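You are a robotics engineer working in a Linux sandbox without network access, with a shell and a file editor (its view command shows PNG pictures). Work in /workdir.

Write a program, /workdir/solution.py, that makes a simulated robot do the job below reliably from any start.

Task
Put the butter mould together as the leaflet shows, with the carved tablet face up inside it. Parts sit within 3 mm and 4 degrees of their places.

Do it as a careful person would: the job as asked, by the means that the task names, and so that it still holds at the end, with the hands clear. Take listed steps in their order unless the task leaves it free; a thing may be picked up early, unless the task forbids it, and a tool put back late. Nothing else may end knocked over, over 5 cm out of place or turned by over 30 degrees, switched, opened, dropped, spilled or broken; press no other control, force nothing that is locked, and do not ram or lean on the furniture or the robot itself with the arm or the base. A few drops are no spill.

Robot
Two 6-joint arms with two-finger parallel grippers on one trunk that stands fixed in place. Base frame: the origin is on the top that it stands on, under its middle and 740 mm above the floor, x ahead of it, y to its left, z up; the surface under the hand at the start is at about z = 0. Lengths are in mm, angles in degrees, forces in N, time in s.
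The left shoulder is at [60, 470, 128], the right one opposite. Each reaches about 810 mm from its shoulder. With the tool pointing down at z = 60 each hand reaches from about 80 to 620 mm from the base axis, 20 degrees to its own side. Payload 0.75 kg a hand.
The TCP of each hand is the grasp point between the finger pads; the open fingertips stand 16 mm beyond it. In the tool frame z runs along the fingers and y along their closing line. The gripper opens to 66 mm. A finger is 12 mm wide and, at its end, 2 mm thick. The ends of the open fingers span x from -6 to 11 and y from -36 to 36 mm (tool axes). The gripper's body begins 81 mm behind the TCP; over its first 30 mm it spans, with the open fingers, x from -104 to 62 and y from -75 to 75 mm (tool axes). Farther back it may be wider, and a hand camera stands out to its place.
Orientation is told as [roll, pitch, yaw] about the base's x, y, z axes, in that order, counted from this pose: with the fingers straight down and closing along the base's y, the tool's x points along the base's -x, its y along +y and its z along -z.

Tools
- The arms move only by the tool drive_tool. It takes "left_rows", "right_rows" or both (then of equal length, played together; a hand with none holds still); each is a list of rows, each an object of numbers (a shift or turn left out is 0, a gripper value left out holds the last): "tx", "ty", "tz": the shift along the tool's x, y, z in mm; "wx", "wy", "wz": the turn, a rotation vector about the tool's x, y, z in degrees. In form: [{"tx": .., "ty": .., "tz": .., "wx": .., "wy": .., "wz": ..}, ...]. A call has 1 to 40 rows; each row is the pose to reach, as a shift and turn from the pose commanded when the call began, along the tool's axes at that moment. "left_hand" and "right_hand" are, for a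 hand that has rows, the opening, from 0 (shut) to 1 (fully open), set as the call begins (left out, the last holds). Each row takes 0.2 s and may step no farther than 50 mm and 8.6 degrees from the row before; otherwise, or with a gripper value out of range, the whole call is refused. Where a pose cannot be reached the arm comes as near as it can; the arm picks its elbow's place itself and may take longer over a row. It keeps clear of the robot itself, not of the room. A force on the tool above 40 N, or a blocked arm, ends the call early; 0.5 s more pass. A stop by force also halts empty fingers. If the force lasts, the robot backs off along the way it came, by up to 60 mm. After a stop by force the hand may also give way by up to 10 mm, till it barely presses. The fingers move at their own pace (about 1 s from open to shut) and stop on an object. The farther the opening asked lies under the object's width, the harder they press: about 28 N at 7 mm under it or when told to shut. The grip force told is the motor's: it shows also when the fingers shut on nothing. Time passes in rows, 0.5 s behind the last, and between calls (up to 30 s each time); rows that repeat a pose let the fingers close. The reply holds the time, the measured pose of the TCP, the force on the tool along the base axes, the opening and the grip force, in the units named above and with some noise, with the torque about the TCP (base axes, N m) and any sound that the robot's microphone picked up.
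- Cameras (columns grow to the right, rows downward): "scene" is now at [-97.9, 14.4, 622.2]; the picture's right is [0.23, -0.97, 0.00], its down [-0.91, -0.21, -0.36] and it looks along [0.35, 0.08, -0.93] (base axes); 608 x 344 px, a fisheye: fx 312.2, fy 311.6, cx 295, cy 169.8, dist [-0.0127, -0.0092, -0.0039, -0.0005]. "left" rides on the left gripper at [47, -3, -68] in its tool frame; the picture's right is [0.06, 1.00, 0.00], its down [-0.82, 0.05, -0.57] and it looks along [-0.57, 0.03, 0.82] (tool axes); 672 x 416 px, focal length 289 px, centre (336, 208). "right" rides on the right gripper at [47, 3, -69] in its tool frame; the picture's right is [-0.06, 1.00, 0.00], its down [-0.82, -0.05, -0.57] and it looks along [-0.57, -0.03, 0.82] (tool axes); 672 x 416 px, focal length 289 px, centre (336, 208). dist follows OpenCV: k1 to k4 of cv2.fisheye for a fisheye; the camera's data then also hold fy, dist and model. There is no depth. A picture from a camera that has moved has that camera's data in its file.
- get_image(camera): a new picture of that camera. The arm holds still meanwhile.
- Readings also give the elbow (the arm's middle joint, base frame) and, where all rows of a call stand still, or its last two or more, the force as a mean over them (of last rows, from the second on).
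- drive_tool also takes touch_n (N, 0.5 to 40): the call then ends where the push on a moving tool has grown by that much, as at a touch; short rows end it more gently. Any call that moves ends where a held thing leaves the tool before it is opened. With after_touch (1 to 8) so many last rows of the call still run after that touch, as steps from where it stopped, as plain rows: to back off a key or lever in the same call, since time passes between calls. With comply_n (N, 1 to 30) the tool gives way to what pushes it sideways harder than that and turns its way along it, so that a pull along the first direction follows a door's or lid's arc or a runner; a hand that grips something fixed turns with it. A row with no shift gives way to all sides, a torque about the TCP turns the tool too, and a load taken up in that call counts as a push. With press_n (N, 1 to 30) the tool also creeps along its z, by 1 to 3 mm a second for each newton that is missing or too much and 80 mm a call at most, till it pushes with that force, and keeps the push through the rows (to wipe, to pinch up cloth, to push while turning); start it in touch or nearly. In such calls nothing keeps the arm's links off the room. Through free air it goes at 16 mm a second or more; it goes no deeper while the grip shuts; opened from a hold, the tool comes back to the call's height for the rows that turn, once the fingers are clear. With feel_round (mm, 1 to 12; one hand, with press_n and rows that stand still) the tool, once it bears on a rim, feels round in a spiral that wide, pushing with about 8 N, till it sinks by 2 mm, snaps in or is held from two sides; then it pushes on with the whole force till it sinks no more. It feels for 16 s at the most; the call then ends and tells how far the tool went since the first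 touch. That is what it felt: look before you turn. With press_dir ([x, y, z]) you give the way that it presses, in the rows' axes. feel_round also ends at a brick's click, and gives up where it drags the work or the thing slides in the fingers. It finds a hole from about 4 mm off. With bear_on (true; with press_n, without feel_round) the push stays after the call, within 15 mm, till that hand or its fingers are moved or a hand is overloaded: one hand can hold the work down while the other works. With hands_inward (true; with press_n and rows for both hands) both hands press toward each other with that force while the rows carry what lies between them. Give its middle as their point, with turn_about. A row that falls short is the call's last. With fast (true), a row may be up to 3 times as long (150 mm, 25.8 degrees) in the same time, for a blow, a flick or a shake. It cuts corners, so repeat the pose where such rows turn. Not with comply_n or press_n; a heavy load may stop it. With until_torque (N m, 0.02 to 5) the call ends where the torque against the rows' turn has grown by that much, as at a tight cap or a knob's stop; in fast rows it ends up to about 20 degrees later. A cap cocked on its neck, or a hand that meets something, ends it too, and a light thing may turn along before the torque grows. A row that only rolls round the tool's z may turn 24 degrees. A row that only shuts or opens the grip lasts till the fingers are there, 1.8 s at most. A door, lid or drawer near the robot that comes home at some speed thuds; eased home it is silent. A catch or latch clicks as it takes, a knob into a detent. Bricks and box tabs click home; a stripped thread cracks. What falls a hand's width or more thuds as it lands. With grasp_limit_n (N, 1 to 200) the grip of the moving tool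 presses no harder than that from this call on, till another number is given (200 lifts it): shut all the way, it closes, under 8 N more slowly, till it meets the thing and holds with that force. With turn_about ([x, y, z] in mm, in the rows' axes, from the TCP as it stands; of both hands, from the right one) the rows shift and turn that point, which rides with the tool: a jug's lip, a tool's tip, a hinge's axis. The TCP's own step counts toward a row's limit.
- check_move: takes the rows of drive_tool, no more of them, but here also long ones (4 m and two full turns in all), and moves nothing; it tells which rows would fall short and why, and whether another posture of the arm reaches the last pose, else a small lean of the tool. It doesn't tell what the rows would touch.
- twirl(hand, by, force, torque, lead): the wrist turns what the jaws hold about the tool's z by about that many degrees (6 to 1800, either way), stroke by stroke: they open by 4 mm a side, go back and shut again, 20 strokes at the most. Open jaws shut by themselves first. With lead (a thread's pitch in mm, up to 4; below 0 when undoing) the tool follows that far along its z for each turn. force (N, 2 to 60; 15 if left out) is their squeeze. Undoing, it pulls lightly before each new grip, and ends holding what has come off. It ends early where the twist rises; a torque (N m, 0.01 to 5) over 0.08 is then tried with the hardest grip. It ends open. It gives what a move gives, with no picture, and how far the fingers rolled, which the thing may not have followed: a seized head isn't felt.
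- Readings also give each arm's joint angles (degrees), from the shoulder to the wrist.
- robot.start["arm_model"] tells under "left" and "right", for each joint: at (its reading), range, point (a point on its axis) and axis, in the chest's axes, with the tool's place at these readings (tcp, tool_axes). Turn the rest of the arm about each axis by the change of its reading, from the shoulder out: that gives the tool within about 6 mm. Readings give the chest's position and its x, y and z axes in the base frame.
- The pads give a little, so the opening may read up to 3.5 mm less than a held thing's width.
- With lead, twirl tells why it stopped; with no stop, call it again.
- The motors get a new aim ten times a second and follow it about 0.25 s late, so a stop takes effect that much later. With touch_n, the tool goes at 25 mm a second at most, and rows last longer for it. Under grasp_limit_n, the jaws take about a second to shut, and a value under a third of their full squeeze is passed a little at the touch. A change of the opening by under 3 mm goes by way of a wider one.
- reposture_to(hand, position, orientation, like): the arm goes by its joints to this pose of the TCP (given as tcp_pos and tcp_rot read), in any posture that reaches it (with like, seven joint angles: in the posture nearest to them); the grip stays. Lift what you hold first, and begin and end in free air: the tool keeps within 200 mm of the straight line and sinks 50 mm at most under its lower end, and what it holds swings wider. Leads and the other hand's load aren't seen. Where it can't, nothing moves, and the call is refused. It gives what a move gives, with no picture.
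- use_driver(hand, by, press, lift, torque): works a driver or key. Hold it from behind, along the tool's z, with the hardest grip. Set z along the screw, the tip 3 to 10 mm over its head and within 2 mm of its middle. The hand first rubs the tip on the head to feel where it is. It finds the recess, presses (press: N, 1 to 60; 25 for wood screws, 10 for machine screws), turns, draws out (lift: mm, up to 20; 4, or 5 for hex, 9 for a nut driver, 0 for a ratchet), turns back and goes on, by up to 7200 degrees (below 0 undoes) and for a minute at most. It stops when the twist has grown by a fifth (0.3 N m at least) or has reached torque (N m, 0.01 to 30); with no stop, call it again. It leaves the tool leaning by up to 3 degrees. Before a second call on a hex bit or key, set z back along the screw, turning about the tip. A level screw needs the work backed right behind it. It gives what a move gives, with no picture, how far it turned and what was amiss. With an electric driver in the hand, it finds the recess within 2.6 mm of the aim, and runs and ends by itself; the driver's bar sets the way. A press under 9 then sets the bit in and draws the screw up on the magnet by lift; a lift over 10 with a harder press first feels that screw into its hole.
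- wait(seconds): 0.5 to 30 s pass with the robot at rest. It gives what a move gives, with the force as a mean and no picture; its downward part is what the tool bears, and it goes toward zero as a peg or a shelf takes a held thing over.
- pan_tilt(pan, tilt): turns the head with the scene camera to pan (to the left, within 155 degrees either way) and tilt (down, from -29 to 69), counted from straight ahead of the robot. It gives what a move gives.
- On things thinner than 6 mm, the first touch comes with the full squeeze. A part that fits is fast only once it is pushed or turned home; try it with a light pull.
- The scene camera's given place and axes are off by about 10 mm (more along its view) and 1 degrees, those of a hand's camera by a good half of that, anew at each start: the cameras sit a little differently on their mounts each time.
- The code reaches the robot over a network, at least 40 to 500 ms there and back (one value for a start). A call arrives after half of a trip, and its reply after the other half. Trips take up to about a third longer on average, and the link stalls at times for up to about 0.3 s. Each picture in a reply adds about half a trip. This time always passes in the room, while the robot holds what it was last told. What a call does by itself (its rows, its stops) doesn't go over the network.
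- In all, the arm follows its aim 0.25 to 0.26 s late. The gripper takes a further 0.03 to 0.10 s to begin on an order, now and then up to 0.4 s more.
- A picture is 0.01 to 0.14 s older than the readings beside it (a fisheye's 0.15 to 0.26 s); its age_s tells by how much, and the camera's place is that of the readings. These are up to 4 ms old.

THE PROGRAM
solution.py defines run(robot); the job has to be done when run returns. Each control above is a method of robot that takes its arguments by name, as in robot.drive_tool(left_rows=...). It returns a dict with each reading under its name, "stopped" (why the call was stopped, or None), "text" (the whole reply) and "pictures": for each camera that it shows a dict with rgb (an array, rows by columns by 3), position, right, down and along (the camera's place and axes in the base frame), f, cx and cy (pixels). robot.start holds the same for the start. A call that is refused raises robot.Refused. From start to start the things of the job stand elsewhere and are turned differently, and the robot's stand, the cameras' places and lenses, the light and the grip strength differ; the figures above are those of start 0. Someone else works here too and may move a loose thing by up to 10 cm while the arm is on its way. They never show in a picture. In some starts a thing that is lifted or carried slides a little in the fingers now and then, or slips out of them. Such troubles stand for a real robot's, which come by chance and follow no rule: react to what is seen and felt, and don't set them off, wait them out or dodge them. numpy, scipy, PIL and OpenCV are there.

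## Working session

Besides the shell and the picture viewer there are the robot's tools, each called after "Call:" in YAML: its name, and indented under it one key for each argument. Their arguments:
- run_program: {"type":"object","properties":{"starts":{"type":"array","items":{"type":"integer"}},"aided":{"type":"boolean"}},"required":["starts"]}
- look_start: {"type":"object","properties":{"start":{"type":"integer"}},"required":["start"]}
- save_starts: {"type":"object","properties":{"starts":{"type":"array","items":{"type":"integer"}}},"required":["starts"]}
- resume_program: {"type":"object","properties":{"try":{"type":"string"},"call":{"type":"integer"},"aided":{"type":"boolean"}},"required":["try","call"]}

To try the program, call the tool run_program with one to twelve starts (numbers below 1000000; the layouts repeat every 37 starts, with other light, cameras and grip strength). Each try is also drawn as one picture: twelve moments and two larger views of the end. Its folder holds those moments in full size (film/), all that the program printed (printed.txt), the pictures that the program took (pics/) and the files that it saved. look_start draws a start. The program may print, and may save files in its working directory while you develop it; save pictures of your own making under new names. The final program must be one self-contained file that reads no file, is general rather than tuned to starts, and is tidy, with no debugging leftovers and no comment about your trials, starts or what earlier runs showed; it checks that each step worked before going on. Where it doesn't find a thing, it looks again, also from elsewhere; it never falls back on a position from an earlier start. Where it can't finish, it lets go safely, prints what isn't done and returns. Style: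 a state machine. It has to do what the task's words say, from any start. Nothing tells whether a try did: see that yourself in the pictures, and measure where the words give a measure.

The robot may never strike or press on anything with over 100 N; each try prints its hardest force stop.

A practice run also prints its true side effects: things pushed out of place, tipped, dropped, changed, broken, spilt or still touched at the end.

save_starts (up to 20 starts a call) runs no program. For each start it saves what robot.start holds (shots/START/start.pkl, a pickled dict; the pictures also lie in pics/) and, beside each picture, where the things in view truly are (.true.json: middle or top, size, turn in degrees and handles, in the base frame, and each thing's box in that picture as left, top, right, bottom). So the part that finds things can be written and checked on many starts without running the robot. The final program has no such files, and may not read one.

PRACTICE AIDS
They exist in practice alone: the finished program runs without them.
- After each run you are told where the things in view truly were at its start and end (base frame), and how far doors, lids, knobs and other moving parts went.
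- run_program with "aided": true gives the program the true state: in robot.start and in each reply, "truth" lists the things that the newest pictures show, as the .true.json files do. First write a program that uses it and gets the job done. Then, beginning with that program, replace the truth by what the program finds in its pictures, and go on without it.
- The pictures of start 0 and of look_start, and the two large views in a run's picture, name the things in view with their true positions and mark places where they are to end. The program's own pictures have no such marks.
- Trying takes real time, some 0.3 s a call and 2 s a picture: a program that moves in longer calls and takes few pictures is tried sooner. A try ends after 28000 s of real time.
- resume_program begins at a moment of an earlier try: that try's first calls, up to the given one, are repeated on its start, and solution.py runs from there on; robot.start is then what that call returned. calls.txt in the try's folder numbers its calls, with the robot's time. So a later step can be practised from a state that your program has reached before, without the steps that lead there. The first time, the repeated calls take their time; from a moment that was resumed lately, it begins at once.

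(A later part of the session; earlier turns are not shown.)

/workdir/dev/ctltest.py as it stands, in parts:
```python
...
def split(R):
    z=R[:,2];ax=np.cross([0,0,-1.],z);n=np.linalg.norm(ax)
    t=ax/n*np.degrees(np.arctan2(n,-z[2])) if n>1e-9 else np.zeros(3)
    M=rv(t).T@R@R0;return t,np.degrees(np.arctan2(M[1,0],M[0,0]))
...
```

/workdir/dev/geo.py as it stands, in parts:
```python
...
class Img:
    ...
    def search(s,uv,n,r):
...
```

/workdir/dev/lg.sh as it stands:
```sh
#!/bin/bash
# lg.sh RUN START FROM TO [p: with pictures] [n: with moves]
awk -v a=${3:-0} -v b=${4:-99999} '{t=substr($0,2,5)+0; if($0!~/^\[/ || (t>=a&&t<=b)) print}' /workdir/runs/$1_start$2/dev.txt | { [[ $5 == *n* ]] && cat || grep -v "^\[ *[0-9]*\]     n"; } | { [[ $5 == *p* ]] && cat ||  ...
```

Call:
run_program:
  starts: [14,18,19,21,22,23,24,25,26,27]
  aided: true

```text
start 14: the program ran to its end; ended at 687 s after 341 calls; force stops 0; side effects: none; picture: runs/020_start14/film.png
truly, at the start (base frame, mm): butter mould base middle [375.0, 175.0, 14.0], turned -117.0 degrees; carved tablet middle [163.0, 136.0, 9.0], turned -33.0 degrees; grooved side middle [258.0, 460.0, 38.0], turned -86.0 degrees; end board middle [432.0, 478.0, 34.0], turned -96.0 degrees; wooden clamp middle [239.0, -150.0, 23.0], turned -36.0 degrees; grooved side middle [314.0, 464.0, 38.0], turned -86.0 degrees; end board middle [421.0, 383.0, 34.0], turned -96.0 degrees; wooden clamp middle [213.0, -33.0, 23.0], turned -141.0 degrees; butter rammer middle [355.0, -54.0, 32.0], turned 75.0 degrees; side holder middle [286.0, 462.0, 8.0], turned -86.0 degrees; end holder middle [427.0, 431.0, 8.0], turned -96.0 degrees; leaflet middle [613.0, 225.0, 133.0], turned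 -88.0 degrees
truly, at the end (base frame, mm): butter mould base middle [346.0, 91.0, 14.0], turned 165.0 degrees; grooved side middle [337.0, 59.0, 51.0], turned -15.0 degrees; end board middle [294.0, 106.0, 55.0], turned -106.0 degrees; wooden clamp middle [418.0, 71.0, 76.0], turned -15.0 degrees; grooved side middle [355.0, 123.0, 51.0], turned 165.0 degrees; wooden clamp middle [275.0, 110.0, 76.0], turned 165.0 degrees; butter rammer middle [347.0, 91.0, 97.0], turned 164.0 degrees; side holder middle [283.0, 462.0, 8.0], turned -86.0 degrees; end holder middle [424.0, 431.0, 8.0], turned -96.0 degrees
646s lift out rammer
The butter mould is together.
cpu 97 real 1173

start 18: the program ran to its end; ended at 649 s after 327 calls; force stops 0; side effects: none; picture: runs/020_start18/film.png
truly, at the start (base frame, mm): butter mould base middle [249.0, -48.0, 14.0], turned 166.0 degrees; carved tablet middle [437.0, -63.0, 9.0], turned -126.0 degrees; grooved side middle [230.0, 267.0, 38.0], turned -105.0 degrees; end board middle [403.0, 293.0, 34.0], turned -96.0 degrees; wooden clamp middle [79.0, -193.0, 23.0], turned -148.0 degrees; grooved side middle [284.0, 253.0, 38.0], turned -105.0 degrees; end board middle [393.0, 197.0, 34.0], turned -96.0 degrees; wooden clamp middle [476.0, -263.0, 23.0], turned -57.0 degrees; butter rammer middle [312.0, -302.0, 32.0], turned 112.0 degrees; end holder middle [398.0, 245.0, 8.0], turned -96.0 degrees; side holder middle [257.0, 260.0, 8.0], turned -105.0 degrees; leaflet middle [639.0, 19.0, 133.0], turned -85.0 degrees
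truly, at the end (base frame, mm): butter mould base middle [227.0, 3.0, 14.0], turned 165.0 degrees; carved tablet middle [227.0, 4.0, 30.0], turned -15.0 degrees; grooved side middle [218.0, -28.0, 51.0], turned -15.0 degrees; end board middle [174.0, 18.0, 55.0], turned -105.0 degrees; wooden clamp middle [155.0, 23.0, 76.0], turned 165.0 degrees; grooved side middle [235.0, 36.0, 51.0], turned 165.0 degrees; end board middle [279.0, -10.0, 55.0], turned -105.0 degrees; wooden clamp middle [298.0, -16.0, 76.0], turned -15.0 degrees; butter rammer middle [225.0, 4.0, 97.0], turned 166.0 degrees; side holder middle [257.0, 260.0, 8.0], turned -105.0 degrees; end holder middle [399.0, 245.0, 8.0], turned -96.0 degrees
351s CHECK end the side does not sit right
The butter mould is together.
cpu 97 real 1111

start 19: the program ran to its end; ended at 725 s after 327 calls; force stops 0; side effects: none; picture: runs/020_start19/film.png
truly, at the start (base frame, mm): butter mould base middle [393.0, -46.0, 14.0], turned -69.0 degrees; carved tablet middle [182.0, -237.0, 9.0], turned -22.0 degrees; grooved side middle [193.0, 244.0, 38.0], turned -73.0 degrees; end board middle [446.0, 281.0, 34.0], turned -124.0 degrees; wooden clamp middle [359.0, -226.0, 23.0], turned 116.0 degrees; grooved side middle [246.0, 260.0, 38.0], turned -73.0 degrees; end board middle [393.0, 201.0, 34.0], turned -124.0 degrees; wooden clamp middle [277.0, -523.0, 23.0], turned -139.0 degrees; butter rammer middle [436.0, -395.0, 32.0], turned -95.0 degrees; end holder middle [419.0, 241.0, 8.0], turned -124.0 degrees; side holder middle [220.0, 252.0, 8.0], turned -73.0 degrees; leaflet middle [632.0, -72.0, 133.0], turned -86.0 degrees
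truly, at the end (base frame, mm): butter mould base middle [219.0, -1.0, 14.0], turned -14.0 degrees; carved tablet middle [219.0, -1.0, 30.0], turned -14.0 degrees; grooved side middle [210.0, -33.0, 51.0], turned -14.0 degrees; end board middle [166.0, 12.0, 55.0], turned -104.0 degrees; wooden clamp middle [147.0, 17.0, 76.0], turned 166.0 degrees; grooved side middle [226.0, 31.0, 51.0], turned 166.0 degrees; end board middle [271.0, -15.0, 55.0], turned -104.0 degrees; wooden clamp middle [290.0, -20.0, 76.0], turned -14.0 degrees; butter rammer middle [217.0, -2.0, 97.0], turned 166.0 degrees; side holder middle [219.0, 253.0, 8.0], turned -73.0 degrees; end holder middle [420.0, 241.0, 8.0], turned -124.0 degrees
368s CHECK end the side does not sit right
634s GRASP rammer the rammer is not where it was seen
The butter mould is together.
cpu 96 real 1269

start 21: the program ran to its end; ended at 753 s after 328 calls; force stops 0; side effects: none; picture: runs/020_start21/film.png
truly, at the start (base frame, mm): butter mould base middle [338.0, -22.0, 14.0], turned 95.0 degrees; carved tablet middle [225.0, -302.0, 9.0], turned 70.0 degrees; grooved side middle [127.0, 254.0, 38.0], turned -96.0 degrees; end board middle [315.0, 353.0, 34.0], turned -89.0 degrees; wooden clamp middle [256.0, -420.0, 23.0], turned -62.0 degrees; grooved side middle [182.0, 248.0, 38.0], turned -96.0 degrees; end board middle [316.0, 257.0, 34.0], turned -89.0 degrees; wooden clamp middle [357.0, -246.0, 23.0], turned -139.0 degrees; butter rammer middle [186.0, -56.0, 32.0], turned -104.0 degrees; end holder middle [316.0, 305.0, 8.0], turned -89.0 degrees; side holder middle [154.0, 251.0, 8.0], turned -96.0 degrees; leaflet middle [568.0, 5.0, 133.0], turned -95.0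 degrees
truly, at the end (base frame, mm): butter mould base middle [317.0, 34.0, 14.0], turned 120.0 degrees; grooved side middle [289.0, 18.0, 51.0], turned -60.0 degrees; end board middle [290.0, 82.0, 55.0], turned -150.0 degrees; wooden clamp middle [280.0, 98.0, 76.0], turned 120.0 degrees; grooved side middle [346.0, 51.0, 51.0], turned 120.0 degrees; wooden clamp middle [354.0, -30.0, 76.0], turned -60.0 degrees; butter rammer middle [318.0, 33.0, 97.0], turned -60.0 degrees; end holder middle [316.0, 305.0, 8.0], turned -89.0 degrees; side holder middle [155.0, 252.0, 8.0], turned -96.0 degrees
81s GRASP tablet the tablet is not where it was seen
The butter mould is together.
cpu 100 real 1234

start 22: the program ran to its end; ended at 626 s after 297 calls; force stops 0; side effects: none; picture: runs/020_start22/film.png
truly, at the start (base frame, mm): butter mould base middle [194.0, -17.0, 14.0], turned 96.0 degrees; carved tablet middle [37.0, -205.0, 9.0], turned -146.0 degrees; grooved side middle [123.0, 270.0, 38.0], turned -62.0 degrees; end board middle [347.0, 339.0, 34.0], turned -71.0 degrees; wooden clamp middle [174.0, -258.0, 23.0], turned -46.0 degrees; grooved side middle [172.0, 296.0, 38.0], turned -62.0 degrees; end board middle [379.0, 249.0, 34.0], turned -71.0 degrees; wooden clamp middle [354.0, -418.0, 23.0], turned 65.0 degrees; butter rammer middle [340.0, -219.0, 32.0], turned 176.0 degrees; end holder middle [363.0, 294.0, 8.0], turned -71.0 degrees; leaflet middle [601.0, 39.0, 133.0], turned -92.0 degrees; side holder middle [147.0, 283.0, 8.0], turned -62.0 degrees
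truly, at the end (base frame, mm): butter mould base middle [192.0, -14.0, 14.0], turned 97.0 degrees; carved tablet middle [192.0, -14.0, 30.0], turned -83.0 degrees; grooved side middle [225.0, -11.0, 51.0], turned 97.0 degrees; end board middle [185.0, 39.0, 55.0], turned -173.0 degrees; wooden clamp middle [183.0, 58.0, 76.0], turned -83.0 degrees; grooved side middle [159.0, -19.0, 51.0], turned -83.0 degrees; end board middle [198.0, -69.0, 55.0], turned -173.0 degrees; wooden clamp middle [202.0, -88.0, 76.0], turned 97.0 degrees; butter rammer middle [191.0, -16.0, 97.0], turned -83.0 degrees; end holder middle [362.0, 295.0, 8.0], turned -70.0 degrees; side holder middle [147.0, 284.0, 8.0], turned -62.0 degrees
The butter mould is together.
cpu 92 real 1082

start 23: the program ran to its end; ended at 738 s after 297 calls; force stops 0; side effects: none; picture: runs/020_start23/film.png
truly, at the start (base frame, mm): butter mould base middle [347.0, -96.0, 14.0], turned -3.0 degrees; carved tablet middle [366.0, -444.0, 9.0], turned -118.0 degrees; grooved side middle [239.0, 194.0, 38.0], turned -99.0 degrees; end board middle [421.0, 218.0, 34.0], turned -100.0 degrees; wooden clamp middle [86.0, -203.0, 23.0], turned -173.0 degrees; grooved side middle [294.0, 185.0, 38.0], turned -99.0 degrees; end board middle [403.0, 124.0, 34.0], turned -100.0 degrees; wooden clamp middle [121.0, -333.0, 23.0], turned 31.0 degrees; butter rammer middle [316.0, -242.0, 32.0], turned 167.0 degrees; end holder middle [412.0, 171.0, 8.0], turned -100.0 degrees; side holder middle [267.0, 190.0, 8.0], turned -99.0 degrees; leaflet middle [614.0, -4.0, 133.0], turned -77.0 degrees
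truly, at the end (base frame, mm): butter mould base middle [200.0, -12.0, 14.0], turned -13.0 degrees; carved tablet middle [200.0, -12.0, 30.0], turned -13.0 degrees; grooved side middle [193.0, -45.0, 51.0], turned -13.0 degrees; end board middle [147.0, 0.0, 55.0], turned 77.0 degrees; wooden clamp middle [272.0, -29.0, 76.0], turned 167.0 degrees; grooved side middle [208.0, 20.0, 51.0], turned 167.0 degrees; end board middle [253.0, -24.0, 55.0], turned -103.0 degrees; wooden clamp middle [128.0, 4.0, 76.0], turned -13.0 degrees; butter rammer middle [199.0, -11.0, 97.0], turned 167.0 degrees
The butter mould is together.
cpu 93 real 1188

start 24: the program ran to its end; ended at 667 s after 328 calls; force stops 0; side effects: none; picture: runs/020_start24/film.png
truly, at the start (base frame, mm): butter mould base middle [315.0, 29.0, 14.0], turned -61.0 degrees; carved tablet middle [148.0, -219.0, 9.0], turned -52.0 degrees; grooved side middle [187.0, 285.0, 38.0], turned -57.0 degrees; end board middle [364.0, 414.0, 34.0], turned -85.0 degrees; wooden clamp middle [230.0, -426.0, 23.0], turned 48.0 degrees; grooved side middle [234.0, 316.0, 38.0], turned -57.0 degrees; end board middle [372.0, 318.0, 34.0], turned -85.0 degrees; wooden clamp middle [441.0, -352.0, 23.0], turned -158.0 degrees; butter rammer middle [367.0, -160.0, 32.0], turned 175.0 degrees; side holder middle [210.0, 300.0, 8.0], turned -57.0 degrees; leaflet middle [564.0, 127.0, 133.0], turned -94.0 degrees; end holder middle [368.0, 366.0, 8.0], turned -85.0 degrees
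truly, at the end (base frame, mm): butter mould base middle [220.0, 4.0, 14.0], turned -15.0 degrees; carved tablet middle [220.0, 3.0, 30.0], turned -15.0 degrees; grooved side middle [211.0, -28.0, 51.0], turned -15.0 degrees; end board middle [167.0, 18.0, 55.0], turned -105.0 degrees; wooden clamp middle [292.0, -15.0, 76.0], turned 165.0 degrees; grooved side middle [229.0, 36.0, 51.0], turned 165.0 degrees; end board middle [272.0, -11.0, 55.0], turned -105.0 degrees; wooden clamp middle [149.0, 24.0, 76.0], turned -15.0 degrees; butter rammer middle [221.0, 4.0, 97.0], turned 165.0 degrees; end holder middle [367.0, 366.0, 8.0], turned -85.0 degrees; side holder middle [210.0, 301.0, 8.0], turned -56.0 degrees
76s GRASP tablet the tablet is not where it was seen
373s CHECK end the side does not sit right
The butter mould is together.
cpu 100 real 1124

start 25: the program ran to its end; ended at 926 s after 420 calls; force stops 6, the hardest at 45 N; side effects: none; picture: runs/020_start25/film.png
truly, at the start (base frame, mm): butter mould base middle [243.0, -59.0, 14.0], turned 72.0 degrees; carved tablet middle [179.0, -312.0, 9.0], turned 168.0 degrees; grooved side middle [149.0, 207.0, 38.0], turned -81.0 degrees; end board middle [451.0, 164.0, 34.0], turned -95.0 degrees; wooden clamp middle [251.0, -383.0, 23.0], turned -105.0 degrees; grooved side middle [204.0, 216.0, 38.0], turned -81.0 degrees; end board middle [443.0, 68.0, 34.0], turned -95.0 degrees; wooden clamp middle [327.0, -457.0, 23.0], turned 66.0 degrees; butter rammer middle [407.0, -300.0, 32.0], turned 83.0 degrees; end holder middle [447.0, 116.0, 8.0], turned -95.0 degrees; side holder middle [176.0, 212.0, 8.0], turned -81.0 degrees; leaflet middle [629.0, -147.0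, 133.0], turned -81.0 degrees
truly, at the end (base frame, mm): butter mould base middle [219.0, -7.0, 14.0], turned 0.0 degrees; grooved side middle [220.0, 27.0, 51.0], turned -180.0 degrees; wooden clamp middle [146.0, -7.0, 76.0], turned 0.0 degrees; grooved side middle [220.0, -40.0, 51.0], turned 0.0 degrees; end board middle [165.0, -7.0, 55.0], turned -90.0 degrees; wooden clamp middle [294.0, -6.0, 76.0], turned -180.0 degrees; butter rammer middle [221.0, -8.0, 97.0], turned -180.0 degrees
473s GRASP clamp the clamp slipped from the fingers
697s CHECK rammer the side does not sit right
730s GRASP side stopped in row 6 (left hand): the force on the tool passed its limit a
772s GRASP side stopped in row 9 (left hand): the force on the tool passed its limit a
799s GRASP side the side is not where it was seen
836s GRASP side stopped in row 9 (left hand): the force on the tool passed its limit a
865s GRASP side stopped in row 8 (left hand): the force on the tool passed its limit a
900s GRASP side stopped in row 6 (left hand): the force on the tool passed its limit a
921s GRASP side stopped in row 6 (left hand): the force on the tool passed its limit a
Not in place: side (stopped in row 6 (left hand): the force on the tool passed its limit at 45 N (the readings are from after the stop); the commanded pose is now the measured one).
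cpu 133 real 1653

start 26: the program ran to its end; ended at 642 s after 306 calls; force stops 0; side effects: none; picture: runs/020_start26/film.png
truly, at the start (base frame, mm): butter mould base middle [156.0, -1.0, 14.0], turned 78.0 degrees; carved tablet middle [291.0, -188.0, 9.0], turned 23.0 degrees; grooved side middle [165.0, 289.0, 38.0], turned -91.0 degrees; end board middle [293.0, 386.0, 34.0], turned -92.0 degrees; wooden clamp middle [421.0, -264.0, 23.0], turned 25.0 degrees; grooved side middle [221.0, 288.0, 38.0], turned -91.0 degrees; end board middle [290.0, 290.0, 34.0], turned -92.0 degrees; wooden clamp middle [291.0, -368.0, 23.0], turned -30.0 degrees; butter rammer middle [377.0, -12.0, 32.0], turned 145.0 degrees; end holder middle [292.0, 338.0, 8.0], turned -92.0 degrees; side holder middle [193.0, 289.0, 8.0], turned -91.0 degrees; leaflet middle [620.0, 6.0, 133.0], turned -97.0 degrees
truly, at the end (base frame, mm): butter mould base middle [178.0, -14.0, 14.0], turned 90.0 degrees; carved tablet middle [177.0, -14.0, 30.0], turned 90.0 degrees; grooved side middle [144.0, -13.0, 51.0], turned -90.0 degrees; end board middle [177.0, 41.0, 55.0], turned -180.0 degrees; wooden clamp middle [178.0, -87.0, 76.0], turned 90.0 degrees; grooved side middle [210.0, -13.0, 51.0], turned 90.0 degrees; end board middle [177.0, -68.0, 55.0], turned -180.0 degrees; wooden clamp middle [178.0, 61.0, 76.0], turned 90.0 degrees; butter rammer middle [177.0, -12.0, 97.0], turned 90.0 degrees; end holder middle [290.0, 339.0, 8.0], turned -93.0 degrees; side holder middle [193.0, 289.0, 8.0], turned -91.0 degrees
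The butter mould is together.
cpu 96 real 1148

start 27: the program ran to its end; ended at 580 s after 273 calls; force stops 0; side effects: none; picture: runs/020_start27/film.png
truly, at the start (base frame, mm): butter mould base middle [158.0, -9.0, 14.0], turned 102.0 degrees; carved tablet middle [93.0, -227.0, 9.0], turned 101.0 degrees; grooved side middle [91.0, 278.0, 38.0], turned -86.0 degrees; end board middle [308.0, 303.0, 34.0], turned -108.0 degrees; wooden clamp middle [462.0, -217.0, 23.0], turned -59.0 degrees; grooved side middle [147.0, 282.0, 38.0], turned -86.0 degrees; end board middle [278.0, 212.0, 34.0], turned -108.0 degrees; wooden clamp middle [249.0, -187.0, 23.0], turned -65.0 degrees; butter rammer middle [355.0, -64.0, 32.0], turned 71.0 degrees; end holder middle [293.0, 257.0, 8.0], turned -108.0 degrees; leaflet middle [529.0, 89.0, 133.0], turned -89.0 degrees; side holder middle [119.0, 280.0, 8.0], turned -86.0 degrees
truly, at the end (base frame, mm): butter mould base middle [158.0, -9.0, 14.0], turned 102.0 degrees; carved tablet middle [158.0, -9.0, 30.0], turned 102.0 degrees; grooved side middle [126.0, -15.0, 51.0], turned -78.0 degrees; end board middle [148.0, 44.0, 55.0], turned -168.0 degrees; wooden clamp middle [278.0, -39.0, 23.0], turned -180.0 degrees; grooved side middle [190.0, -2.0, 51.0], turned 102.0 degrees; end board middle [170.0, -61.0, 55.0], turned -168.0 degrees; wooden clamp middle [173.0, -81.0, 76.0], turned -79.0 degrees; butter rammer middle [355.0, -64.0, 32.0], turned 71.0 degrees; leaflet middle [529.0, 89.0, 133.0], turned -89.0 degrees; end holder middle [292.0, 258.0, 8.0], turned -108.0 degrees; side holder middle [119.0, 281.0, 8.0], turned -86.0 degrees
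439s lift out clamp
487s lift out clamp
580s SURVEY clamp there is no clear way for the right arm
580s SURVEY clamp there is no clear way for the right arm
580s SURVEY clamp there is no clear way for the right arm
580s SURVEY clamp there is no clear way for the right arm
580s SURVEY clamp there is no clear way for the right arm
580s SURVEY clamp there is no clear way for the right arm
580s SURVEY clamp there is no clear way for the right arm
580s SURVEY clamp there is no clear way for the right arm
580s SURVEY clamp there is no clear way for the right arm
580s SURVEY clamp there is no clear way for the right arm
580s SURVEY clamp there is no clear way for the right arm
580s SURVEY clamp there is no clear way for the right arm
580s SURVEY clamp there is no clear way for the right arm
580s SURVEY clamp there is no clear way for the right arm
580s SURVEY clamp there is no clear way for the right arm
Not in place: clamp, rammer (there is no clear way for the right arm).
cpu 113 real 1102
```

```bash
cd /workdir; cat > dev/sum.py <<'EOF'
import sys,re,glob,numpy as np,collections
run=sys.argv[1];E=collections.defaultdict(list)
v=lambda s:np.array(s.split(),float)
for d in sorted(glob.glob(f'/workdir/runs/{run}_start*')):
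    aim=None
    for l in open(d+'/dev.txt'):
        m=re.search(r'AIMED (\w+) (\(.*?\)) \[(.*?)\] tilt (\d+) err \[(.*?)\]',l)
        if m:E['aim',m[1]].append(v(m[5]));aim=m[2]+str(v(m[5]))
        m=re.search(r'RESULT (\w+) (\w+) looks (\d+) true (?:\[(.*?)\] tilt (\d+) err \[(.*?)\]|None) \[(.*?)\] hand \[(.*?)\]',l)
        if m:
            E['n',m[1]].append([int(m[3]),m[2]!='RELEASE',abs(v(m[8])[4])>6])
            if m[2]!='RELEASE' or int(m[3])>2 or abs(v(m[8])[4])>6 or m[4] and abs(v(m[6])).max()>3: print(d.split('start')[1],l[:7],m[1],m[2],m[3],'aim',aim,'true',m[4] and v(m[4]),m[5],'miss',v(m[7]),'hand',v(m[8])[[0,2,4]])
        m=re.search(r'SEATED (\w+) \[(.*?)\] true .* others \[(.*?)\]',l)
        if m:
            E['seat',m[1]].append(v(m[2]))
            if len(v(m[3])) and v(m[3]).max()>4.5 or abs(v(m[2])).max()>2.5: print(d.split('start')[1],l[:7],'SEATED',m[1],v(m[2]),v(m[3]))
np.set_printoptions(precision=1,suppress=True)
for k in sorted(E):
    a=np.array(E[k]);print(k,len(a),*((a.mean(0).round(2).tolist(),) if k[0]=='n' else('mean',a.mean(0),'sd',a.std(0),'max',abs(a).max(0))))
EOF
python3 dev/sum.py 020 | sed 's/  */ /g'
```

```text
14 [ 490] clamp RELEASE 2 aim (1, -1)[-1.1 0.6 -2.8] true [-1. -0.8 2.3] 3 miss [-2.9 -0.1 -1.4 -0.2 1.5 -0.3] hand [ 1.4 2.5 -5.5]
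14 [ 646] rammer LIFT_OUT 1 aim (1, -1)[ 0.1 -0.4 0.9] true [ 1.2 -0.7 15. ] 0 miss [ 1.4 -0.8 16.4 0.2 0.1 -0.1] hand [ 1.4 -1.5 -0.3]
18 [ 351] SEATED end [-0.1 -1.2 -0.5 -0.4 0.8 0. ] [ 0.4 0.9 10.6]
18 [ 382] side RELEASE 3 aim (1, 1)[-0.4 -0.8 -0.9] true [-0.7 0.7 0. ] 0 miss [-0.6 0.4 0.1 0.5 0. -0.1] hand [ 0.2 1.1 -0.2]
18 [ 644] SEATED rammer [ 1.1 -2. 1.1 -2.7 -0.6 0.3] [0.3 0.3 2.1 0.9 1.3 0.5 1.8]
19 [ 368] SEATED end [-0.2 -1. -0. -0.3 -1. 0.2] [ 0.4 11.4 0.7]
19 [ 402] side RELEASE 3 aim (1, 1)[-0.8 -0.4 -1.5] true [-0.7 -1.2 0. ] 1 miss [-0.5 0.3 0.3 1. 0. 0.1] hand [ 0.3 0.4 -0.1]
19 [ 544] clamp RELEASE 2 aim (-1, -1)[ 3.2 0.1 -4. ] true [-1.9 -0.3 0.3] 0 miss [ 1.1 -0.2 -2.4 -0.2 -4.6 -0.5] hand [ 4. 1.7 -17.8]
19 [ 610] clamp RELEASE 2 aim (1, -1)[-3.2 0.5 -4.5] true [ 1.3 -0.5 0.3] 1 miss [-2.2 -0.2 -3.4 0.6 4.8 0.1] hand [ 3.6 2.9 -16. ]
21 [ 550] clamp RELEASE 2 aim (-1, -1)[ 0.6 -0.3 -1.9] true [-2.8 -0.8 1.3] 2 miss [-1.5 -0.8 1.2 -0.3 -3. -0. ] hand [ 2.4 -0.9 -10.5]
22 [ 480] clamp RELEASE 2 aim (1, -1)[-1.3 1.1 -3. ] true [-0.2 -1.4 0.3] 0 miss [ 0.1 -0.5 -0.9 0. 0.9 0.3] hand [ 3.5 -0.3 -13.1]
22 [ 548] clamp RELEASE 2 aim (-1, -1)[ 2.8 0.3 -4. ] true [0.1 0.5 0.3] 0 miss [ 0.2 0.1 -1.7 0.3 -2. -0.7] hand [ 2.7 -1.1 -15.7]
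24 [ 373] SEATED end [-0.5 -0.7 -1. -0. -0.4 0.4] [ 0.9 10.8 0.7]
24 [ 404] side RELEASE 3 aim (1, 1)[-1.1 -0.4 -0.2] true [-0.4 -0.2 0. ] 1 miss [-0.5 0.2 0.3 0.6 0.1 0. ] hand [ 0.2 -0.2 -0.3]
24 [ 535] clamp RELEASE 2 aim (1, 1)[ 0.9 -0.1 -0.7] true [-0.9 0.2 0.3] 0 miss [-3.8 -0.9 -3.2 -0.5 3.3 -0.4] hand [-0.1 3.7 -7.7]
25 [ 363] end RELEASE 2 aim (1, 1)[-0.7 -0.2 -0.5] true [-1. -1. 2.] 4 miss [-0.2 -0.7 0.5 -0.3 -1.5 0.1] hand [-1.5 -0.1 6.3]
25 [ 697] SEATED rammer [-0.6 -0.8 -0.6 -1.1 -1. -0.4] [1.6 6.8 2.3 1.1 2.2 1.3 1.1]
26 [ 486] clamp RELEASE 2 aim (1, -1)[-3. 0.5 -2.9] true [2. 0. 0.3] 0 miss [-1.4 -0.6 -1.9 -0.4 1.6 0.2] hand [ 0.6 2.6 -9.3]
27 [ 439] clamp LIFT_OUT 2 aim (-1, 1)[ 3.7 -0.8 -3.4] true [ 0.7 0.2 12.3] 7 miss [ 2.3 0. 9.7 -0.3 -5.1 -0.3] hand [ 3.8 -1. -17.2]
27 [ 487] clamp LIFT_OUT 2 aim (1, 1)[ 0.6 -0. 0.7] true [ 1.1 2.2 12.3] 1 miss [ 2.1 2.1 12.7 1. -1. -0.5] hand [ 5.5 -2.1 -23.1]
27 [ 516] clamp RELEASE 2 aim (-1, 1)[0.3 0.1 0.6] true [-0.3 0.5 0.3] 0 miss [ 0.2 0.3 0.6 -0.1 0.2 0.1] hand [ 5.6 -2.5 -23.3]
('aim', 'clamp') 21 mean [ 0.2 0.1 -1.6] sd [1.8 0.4 1.6] max [3.7 1.1 4.5]
('aim', 'end') 20 mean [-0.1 -0.1 -0.6] sd [0.7 0.4 0.4] max [1.5 1.1 1.5]
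('aim', 'rammer') 10 mean [-0.1 -0.1 0.6] sd [0.4 0.6 0.3] max [0.7 1.4 1. ]
('aim', 'side') 20 mean [-0.1 -0.2 -0.2] sd [0.7 0.5 0.4] max [1.7 1.4 1.1]
('aim', 'tablet') 10 mean [-0.1 0. 0. ] sd [0.3 0.3 0.3] max [0.6 0.6 0.5]
('n', 'clamp') 21 [2.0, 0.1, 0.48]
('n', 'end') 20 [2.0, 0.0, 0.05]
('n', 'rammer') 10 [1.9, 0.1, 0.0]
('n', 'side') 23 [2.13, 0.0, 0.0]
('n', 'tablet') 10 [2.0, 0.0, 0.0]
('seat', 'clamp') 19 mean [-0.1 -0.2 -0.7 -0.1 -0.1 0.1] sd [0.8 0.6 0.7 0.4 0.4 0.4] max [2.2 1.3 1.9 0.8 1.1 1.1]
('seat', 'end') 20 mean [ 0.3 -0.7 -0.4 -0.1 -0.1 -0. ] sd [1.1 0.6 0.5 0.4 0.8 0.3] max [2.4 2.4 1.4 1.2 1.3 0.5]
('seat', 'rammer') 9 mean [-0.1 -0.6 -0.1 -0.5 -0.3 0. ] sd [1.1 1. 0.5 1.2 0.4 0.2] max [1.5 2. 1.1 2.7 1. 0.4]
('seat', 'side') 23 mean [ 0.1 -0.1 -0. 0.1 -0. 0. ] sd [0.6 0.3 0.4 0.3 0.1 0.1] max [1.1 1. 0.9 0.6 0.3 0.2]
('seat', 'tablet') 10 mean [ 0.2 -0. 0.6 0. 0. 0.1] sd [0.4 0.3 0.4 0.2 0.2 0.2] max [0.7 0.5 1.1 0.3 0.3 0.6]
```

```bash
cd /workdir; dev/lg.sh 020 25 455 500 p | cut -c1-200; echo; dev/lg.sh 020 25 680 698 p;  echo; dev/lg.sh 020 27 395 580 | head -60 | grep -v "^\[ *[0-9]*\] [A-Z]* call.*w [0-9.]*$"
```

```text
[ 458] pic 62 call 213 (0.3s) ramm:125/0.96 *clam:136/1.00 clam:120/1.00 [ 0.4 -1.8 -0.9 -0.2 -0.2 0.1]
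[ 458] plan right clamp cost 0.6 grasp [ 6. -0. 49. 13. -0. -180.] at [ 255. -386. 0.] seat [-74. 0. 53. 0. 0. -90.]
[ 458] GRASP call 213 right clamp w 66.1
[ 464] pic 63 call 216 (0.3s) ramm:66/0.91 *clam:259/0.99 [ 0.2 -0.7 0.4 -0.3 -0. 0. ]
[ 473] RECOVER call 220 right clamp w 1.2 Slipped('the clamp slipped from the fingers')
[ 473] RETREAT call 220 right clamp w 1.2
[ 478] SURVEY call 223
[ 481] HEAD 64 call 225 (0.2s) base:213/0.91 sh:376/0.95 eh:185/0.98 ramm:105/0.79 tabl:43/0.89 clam:74/0.78 side:154/0.88 side:152/0.90 end:48/0.86 end:34/0.90
[ 481] HEAD 65 call 225 (0.2s) base:213/0.90 sh:376/0.95 eh:185/0.97 ramm:105/0.79 tabl:26/0.85 clam:84/0.76 clam:74/0.78 side:154/0.88 side:146/0.90 end:48/0.90 end:35/0.85
[ 481] CHOOSE call 225
[ 481] plan right clamp cost 0.9 grasp [ 15. -0. 49. 0. -0. 180.] at [ 264. -391. -0.] seat [-74. 0. 53. 0. 0. -90.]
[ 481] INSPECT call 225 right clamp w 35.9
[ 485] pic 66 call 227 (0.1s) ramm:115/1.00 *clam:145/0.99 clam:119/1.00 [-1.4 0.2 -0.2 0.1 0.1 0. ]
[ 485] plan right clamp cost 0.9 grasp [ 15. -0. 49. 0. -0. 180.] at [ 265. -391. -0.] seat [-74. 0. 53. 0. 0. -90.]
[ 485] GRASP call 227 right clamp w 65.8
[ 491] pic 67 call 230 (0.3s) ramm:50/0.86 *clam:254/0.91 [ 0.4 -0.3 0.3 -0. 0.1 -0. ]
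[ 500] CARRY call 234 right clamp w 13.0

[ 683] pic 94 call 314 (1.3s) *ramm:291/0.95 *base:29/1.00 sh:254/0.93 eh:133/0.95 clam:98/1.00 clam:205/0.98 side:171/0.83 [ 0.7 -0.3 0.8 -0.2 -0.8 -0.1] [-0. 0.5 0.2 -0. 0. 0. ]
[ 683] touch [-1. -0.8 0.2 -0.4 -0.5 -0.2] [-0.1 -0.4 0.8 0.5] true [-1. 0. 0.] tilt 0 err [-0.5 0.3 0.2]
[ 683] RESULT rammer RELEASE looks 2 true [-1. 0. 0.] tilt 0 err [-0.5 0.3 0.2] [-1. -0.8 0.2 -0.4 -0.5 -0.2] hand [ 0.3 -0.2 -3.2 -1.3 0.2 -0.4]
[ 683] RELEASE call 314 right rammer w 27.0
[ 690] CHECK call 317 right rammer w 51.9
[ 692] pic 95 call 319 (0.9s) *base:169/0.92 sh:273/1.00 eh:51/0.97 *ramm:155/0.92 clam:135/0.99 clam:80/0.91 side:93/0.81 side:64/0.89 end:21/1.00 end:19/1.00 [ 1.4 -1.1 -0.8 -0.5 -1.1 1.2] [-1.3 0.4 -0.4 -0. 0. 1.4]
[ 694] pic 96 call 321 (0.7s) *base:92/0.87 sh:288/0.98 eh:101/0.96 *ramm:155/0.86 clam:155/0.96 clam:102/0.95 side:109/0.84 side:54/0.88 end:11/1.00 end:13/1.00 [-1.9 0.4 0.3 -0.4 -0.2 -1.4] [ 1.9 -0.5 0.4 0.1 -0.1 -1.4]
[ 697] pic 97 call 323 (0.4s) *base:162/0.94 sh:260/0.99 eh:18/0.93 *ramm:121/0.95 clam:131/0.98 clam:68/0.86 side:79/0.69 side:41/0.83 [ 0.2 -0.2 -0.4 -0. 0.5 0.1] [-0.3 0.3 -0.2 -0. 0. 0. ]
[ 697] SEATED rammer [-0.6 -0.8 -0.6 -1.1 -1. -0.4] true [-1. 0. 0.] tilt 0 err [-0.1 -0.2 -0.6] others [1.6 6.8 2.3 1.1 2.2 1.3 1.1]
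[ 697] RECOVER call 323 right rammer w 65.8 Trouble('the side does not sit right')
[ 697] RETREAT call 323 right rammer w 65.8

[ 397] in hand [-1.6 -0.3 2.8 -0.1 -2.7 -0.4] errors [-0.3 0.4 0. 0.7 0.1 0.5]
[ 412] AIMED clamp (-1, 1) [-8.7 -0.8 42.3] tilt 9 err [ 3.7 -0.8 -3.4]
[ 426] touch [ 5.1 0.3 11.5 0.2 -9.5 0.3] [ 5.8 5.8 16.6 16.7] true [-1.3 0.7 14.3] tilt 7 err [ 2.5 -0.3 -3.1]
[ 439] touch [ 2.3 0. 9.7 -0.3 -5.1 -0.3] [ 6.7 6.7 12.6 12.6] true [ 0.7 0.2 12.3] tilt 7 err [-0.6 0. -2.7]
[ 439] RESULT clamp LIFT_OUT looks 2 true [ 0.7 0.2 12.3] tilt 7 err [-0.6 0. -2.7] [ 2.3 0. 9.7 -0.3 -5.1 -0.3] hand [ 3.8 -0.1 -1. -0.1 -17.2 -0.2]
[ 439] LIFT_OUT call 216 right clamp w 12.8
[ 445] in hand [ 4.6 -0. -1.7 -0.1 -20.3 -0.1] errors [-0.3 0.4 0.1 0.7 0. 0.5]
[ 460] AIMED clamp (1, 1) [ 7.3 -2.2 38.3] tilt 10 err [ 0.6 -0. 0.7]
[ 475] touch [ 5.3 1.2 19.3 0.1 -2.3 1.3] [18. 18. 20.6 20.6] true [ 3.8 0.6 19.3] tilt 1 err [0.7 0.4 0. ]
[ 487] touch [ 2.1 2.1 12.7 1. -1. -0.5] [12.1 12.3 13.2 13.4] true [ 1.1 2.2 12.3] tilt 1 err [ 0.8 -0.5 0.4]
[ 487] RESULT clamp LIFT_OUT looks 2 true [ 1.1 2.2 12.3] tilt 1 err [ 0.8 -0.5 0.4] [ 2.1 2.1 12.7 1. -1. -0.5] hand [ 5.5 0. -2.1 0.6 -23.1 0.2]
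[ 487] LIFT_OUT call 236 right clamp w 12.6
[ 492] in hand [ 5.5 0. -2.3 0.4 -23.1 0.1] errors [-0.3 0.3 0.1 0.7 0.1 0.5]
[ 497] AIMED clamp (-1, 1) [-4.1 -2.8 41.3] tilt 9 err [0.3 0.1 0.6]
[ 512] touch [ 0.7 0.6 0.4 0.5 -0.4 0.2] [0. 0.2 0.5 0.7] true [0.7 0.2 0.3] tilt 1 err [0.1 0.2 0.1]
[ 516] touch [ 0.2 0.3 0.6 -0.1 0.2 0.1] [0.7 0.7 0.4 0.4] true [-0.3 0.5 0.3] tilt 0 err [ 0.9 -0. 0.3]
[ 516] RESULT clamp RELEASE looks 2 true [-0.3 0.5 0.3] tilt 0 err [ 0.9 -0. 0.3] [ 0.2 0.3 0.6 -0.1 0.2 0.1] hand [ 5.6 0. -2.5 0.5 -23.3 0. ]
[ 525] SEATED clamp [ 0.4 0.5 -0.2 0. 0.4 -0.4] true [-0.3 0.5 0.3] tilt 0 err [ 0.9 -0. -0.5] others [1.1 0.8 0.4 1. 1.9]
[ 525] SURVEY call 253
[ 529] CHOOSE call 255
[ 529] plan right clamp cost 31.2 grasp [-19. 0. 49. 0. -25. 0.] at [ 464. -217. -0.] seat [280. -40. 0. 0. 0. -90.]
[ 547] plan right clamp cost 31.1 grasp [-19. 0. 49. 0. -25. 0.] at [ 463. -217. -0.] seat [280. -40. 0. 0. 0. -90.]
[ 568] in hand [ 0.4 -0. -1.4 0.2 -0.3 0. ] errors [-0.3 0.5 0.1 0.7 0. 0.5]
[ 568] SET_DOWN call 266 right clamp w 12.8
[ 580] SURVEY call 273
[ 580] RECOVER call 273 right clamp w 65.9 Trouble('there is no clear way for the right arm')
[ 580] SURVEY call 273
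[ 580] RECOVER call 273 right clamp w 65.9 Trouble('there is no clear way for the right arm')
[ 580] SURVEY call 273
[ 580] RECOVER call 273 right clamp w 65.9 Trouble('there is no clear way for the right arm')
[ 580] SURVEY call 273
[ 580] RECOVER call 273 right clamp w 65.9 Trouble('there is no clear way for the right arm')
[ 580] SURVEY call 273
[ 580] RECOVER call 273 right clamp w 65.9 Trouble('there is no clear way for the right arm')
[ 580] SURVEY call 273
[ 580] RECOVER call 273 right clamp w 65.9 Trouble('there is no clear way for the right arm')
[ 580] SURVEY call 273
[ 580] RECOVER call 273 right clamp w 65.9 Trouble('there is no clear way for the right arm')
[ 580] SURVEY call 273
[ 580] RECOVER call 273 right clamp w 65.9 Trouble('there is no clear way for the right arm')
[ 580] SURVEY call 273
[ 580] RECOVER call 273 right clamp w 65.9 Trouble('there is no clear way for the right arm')
```

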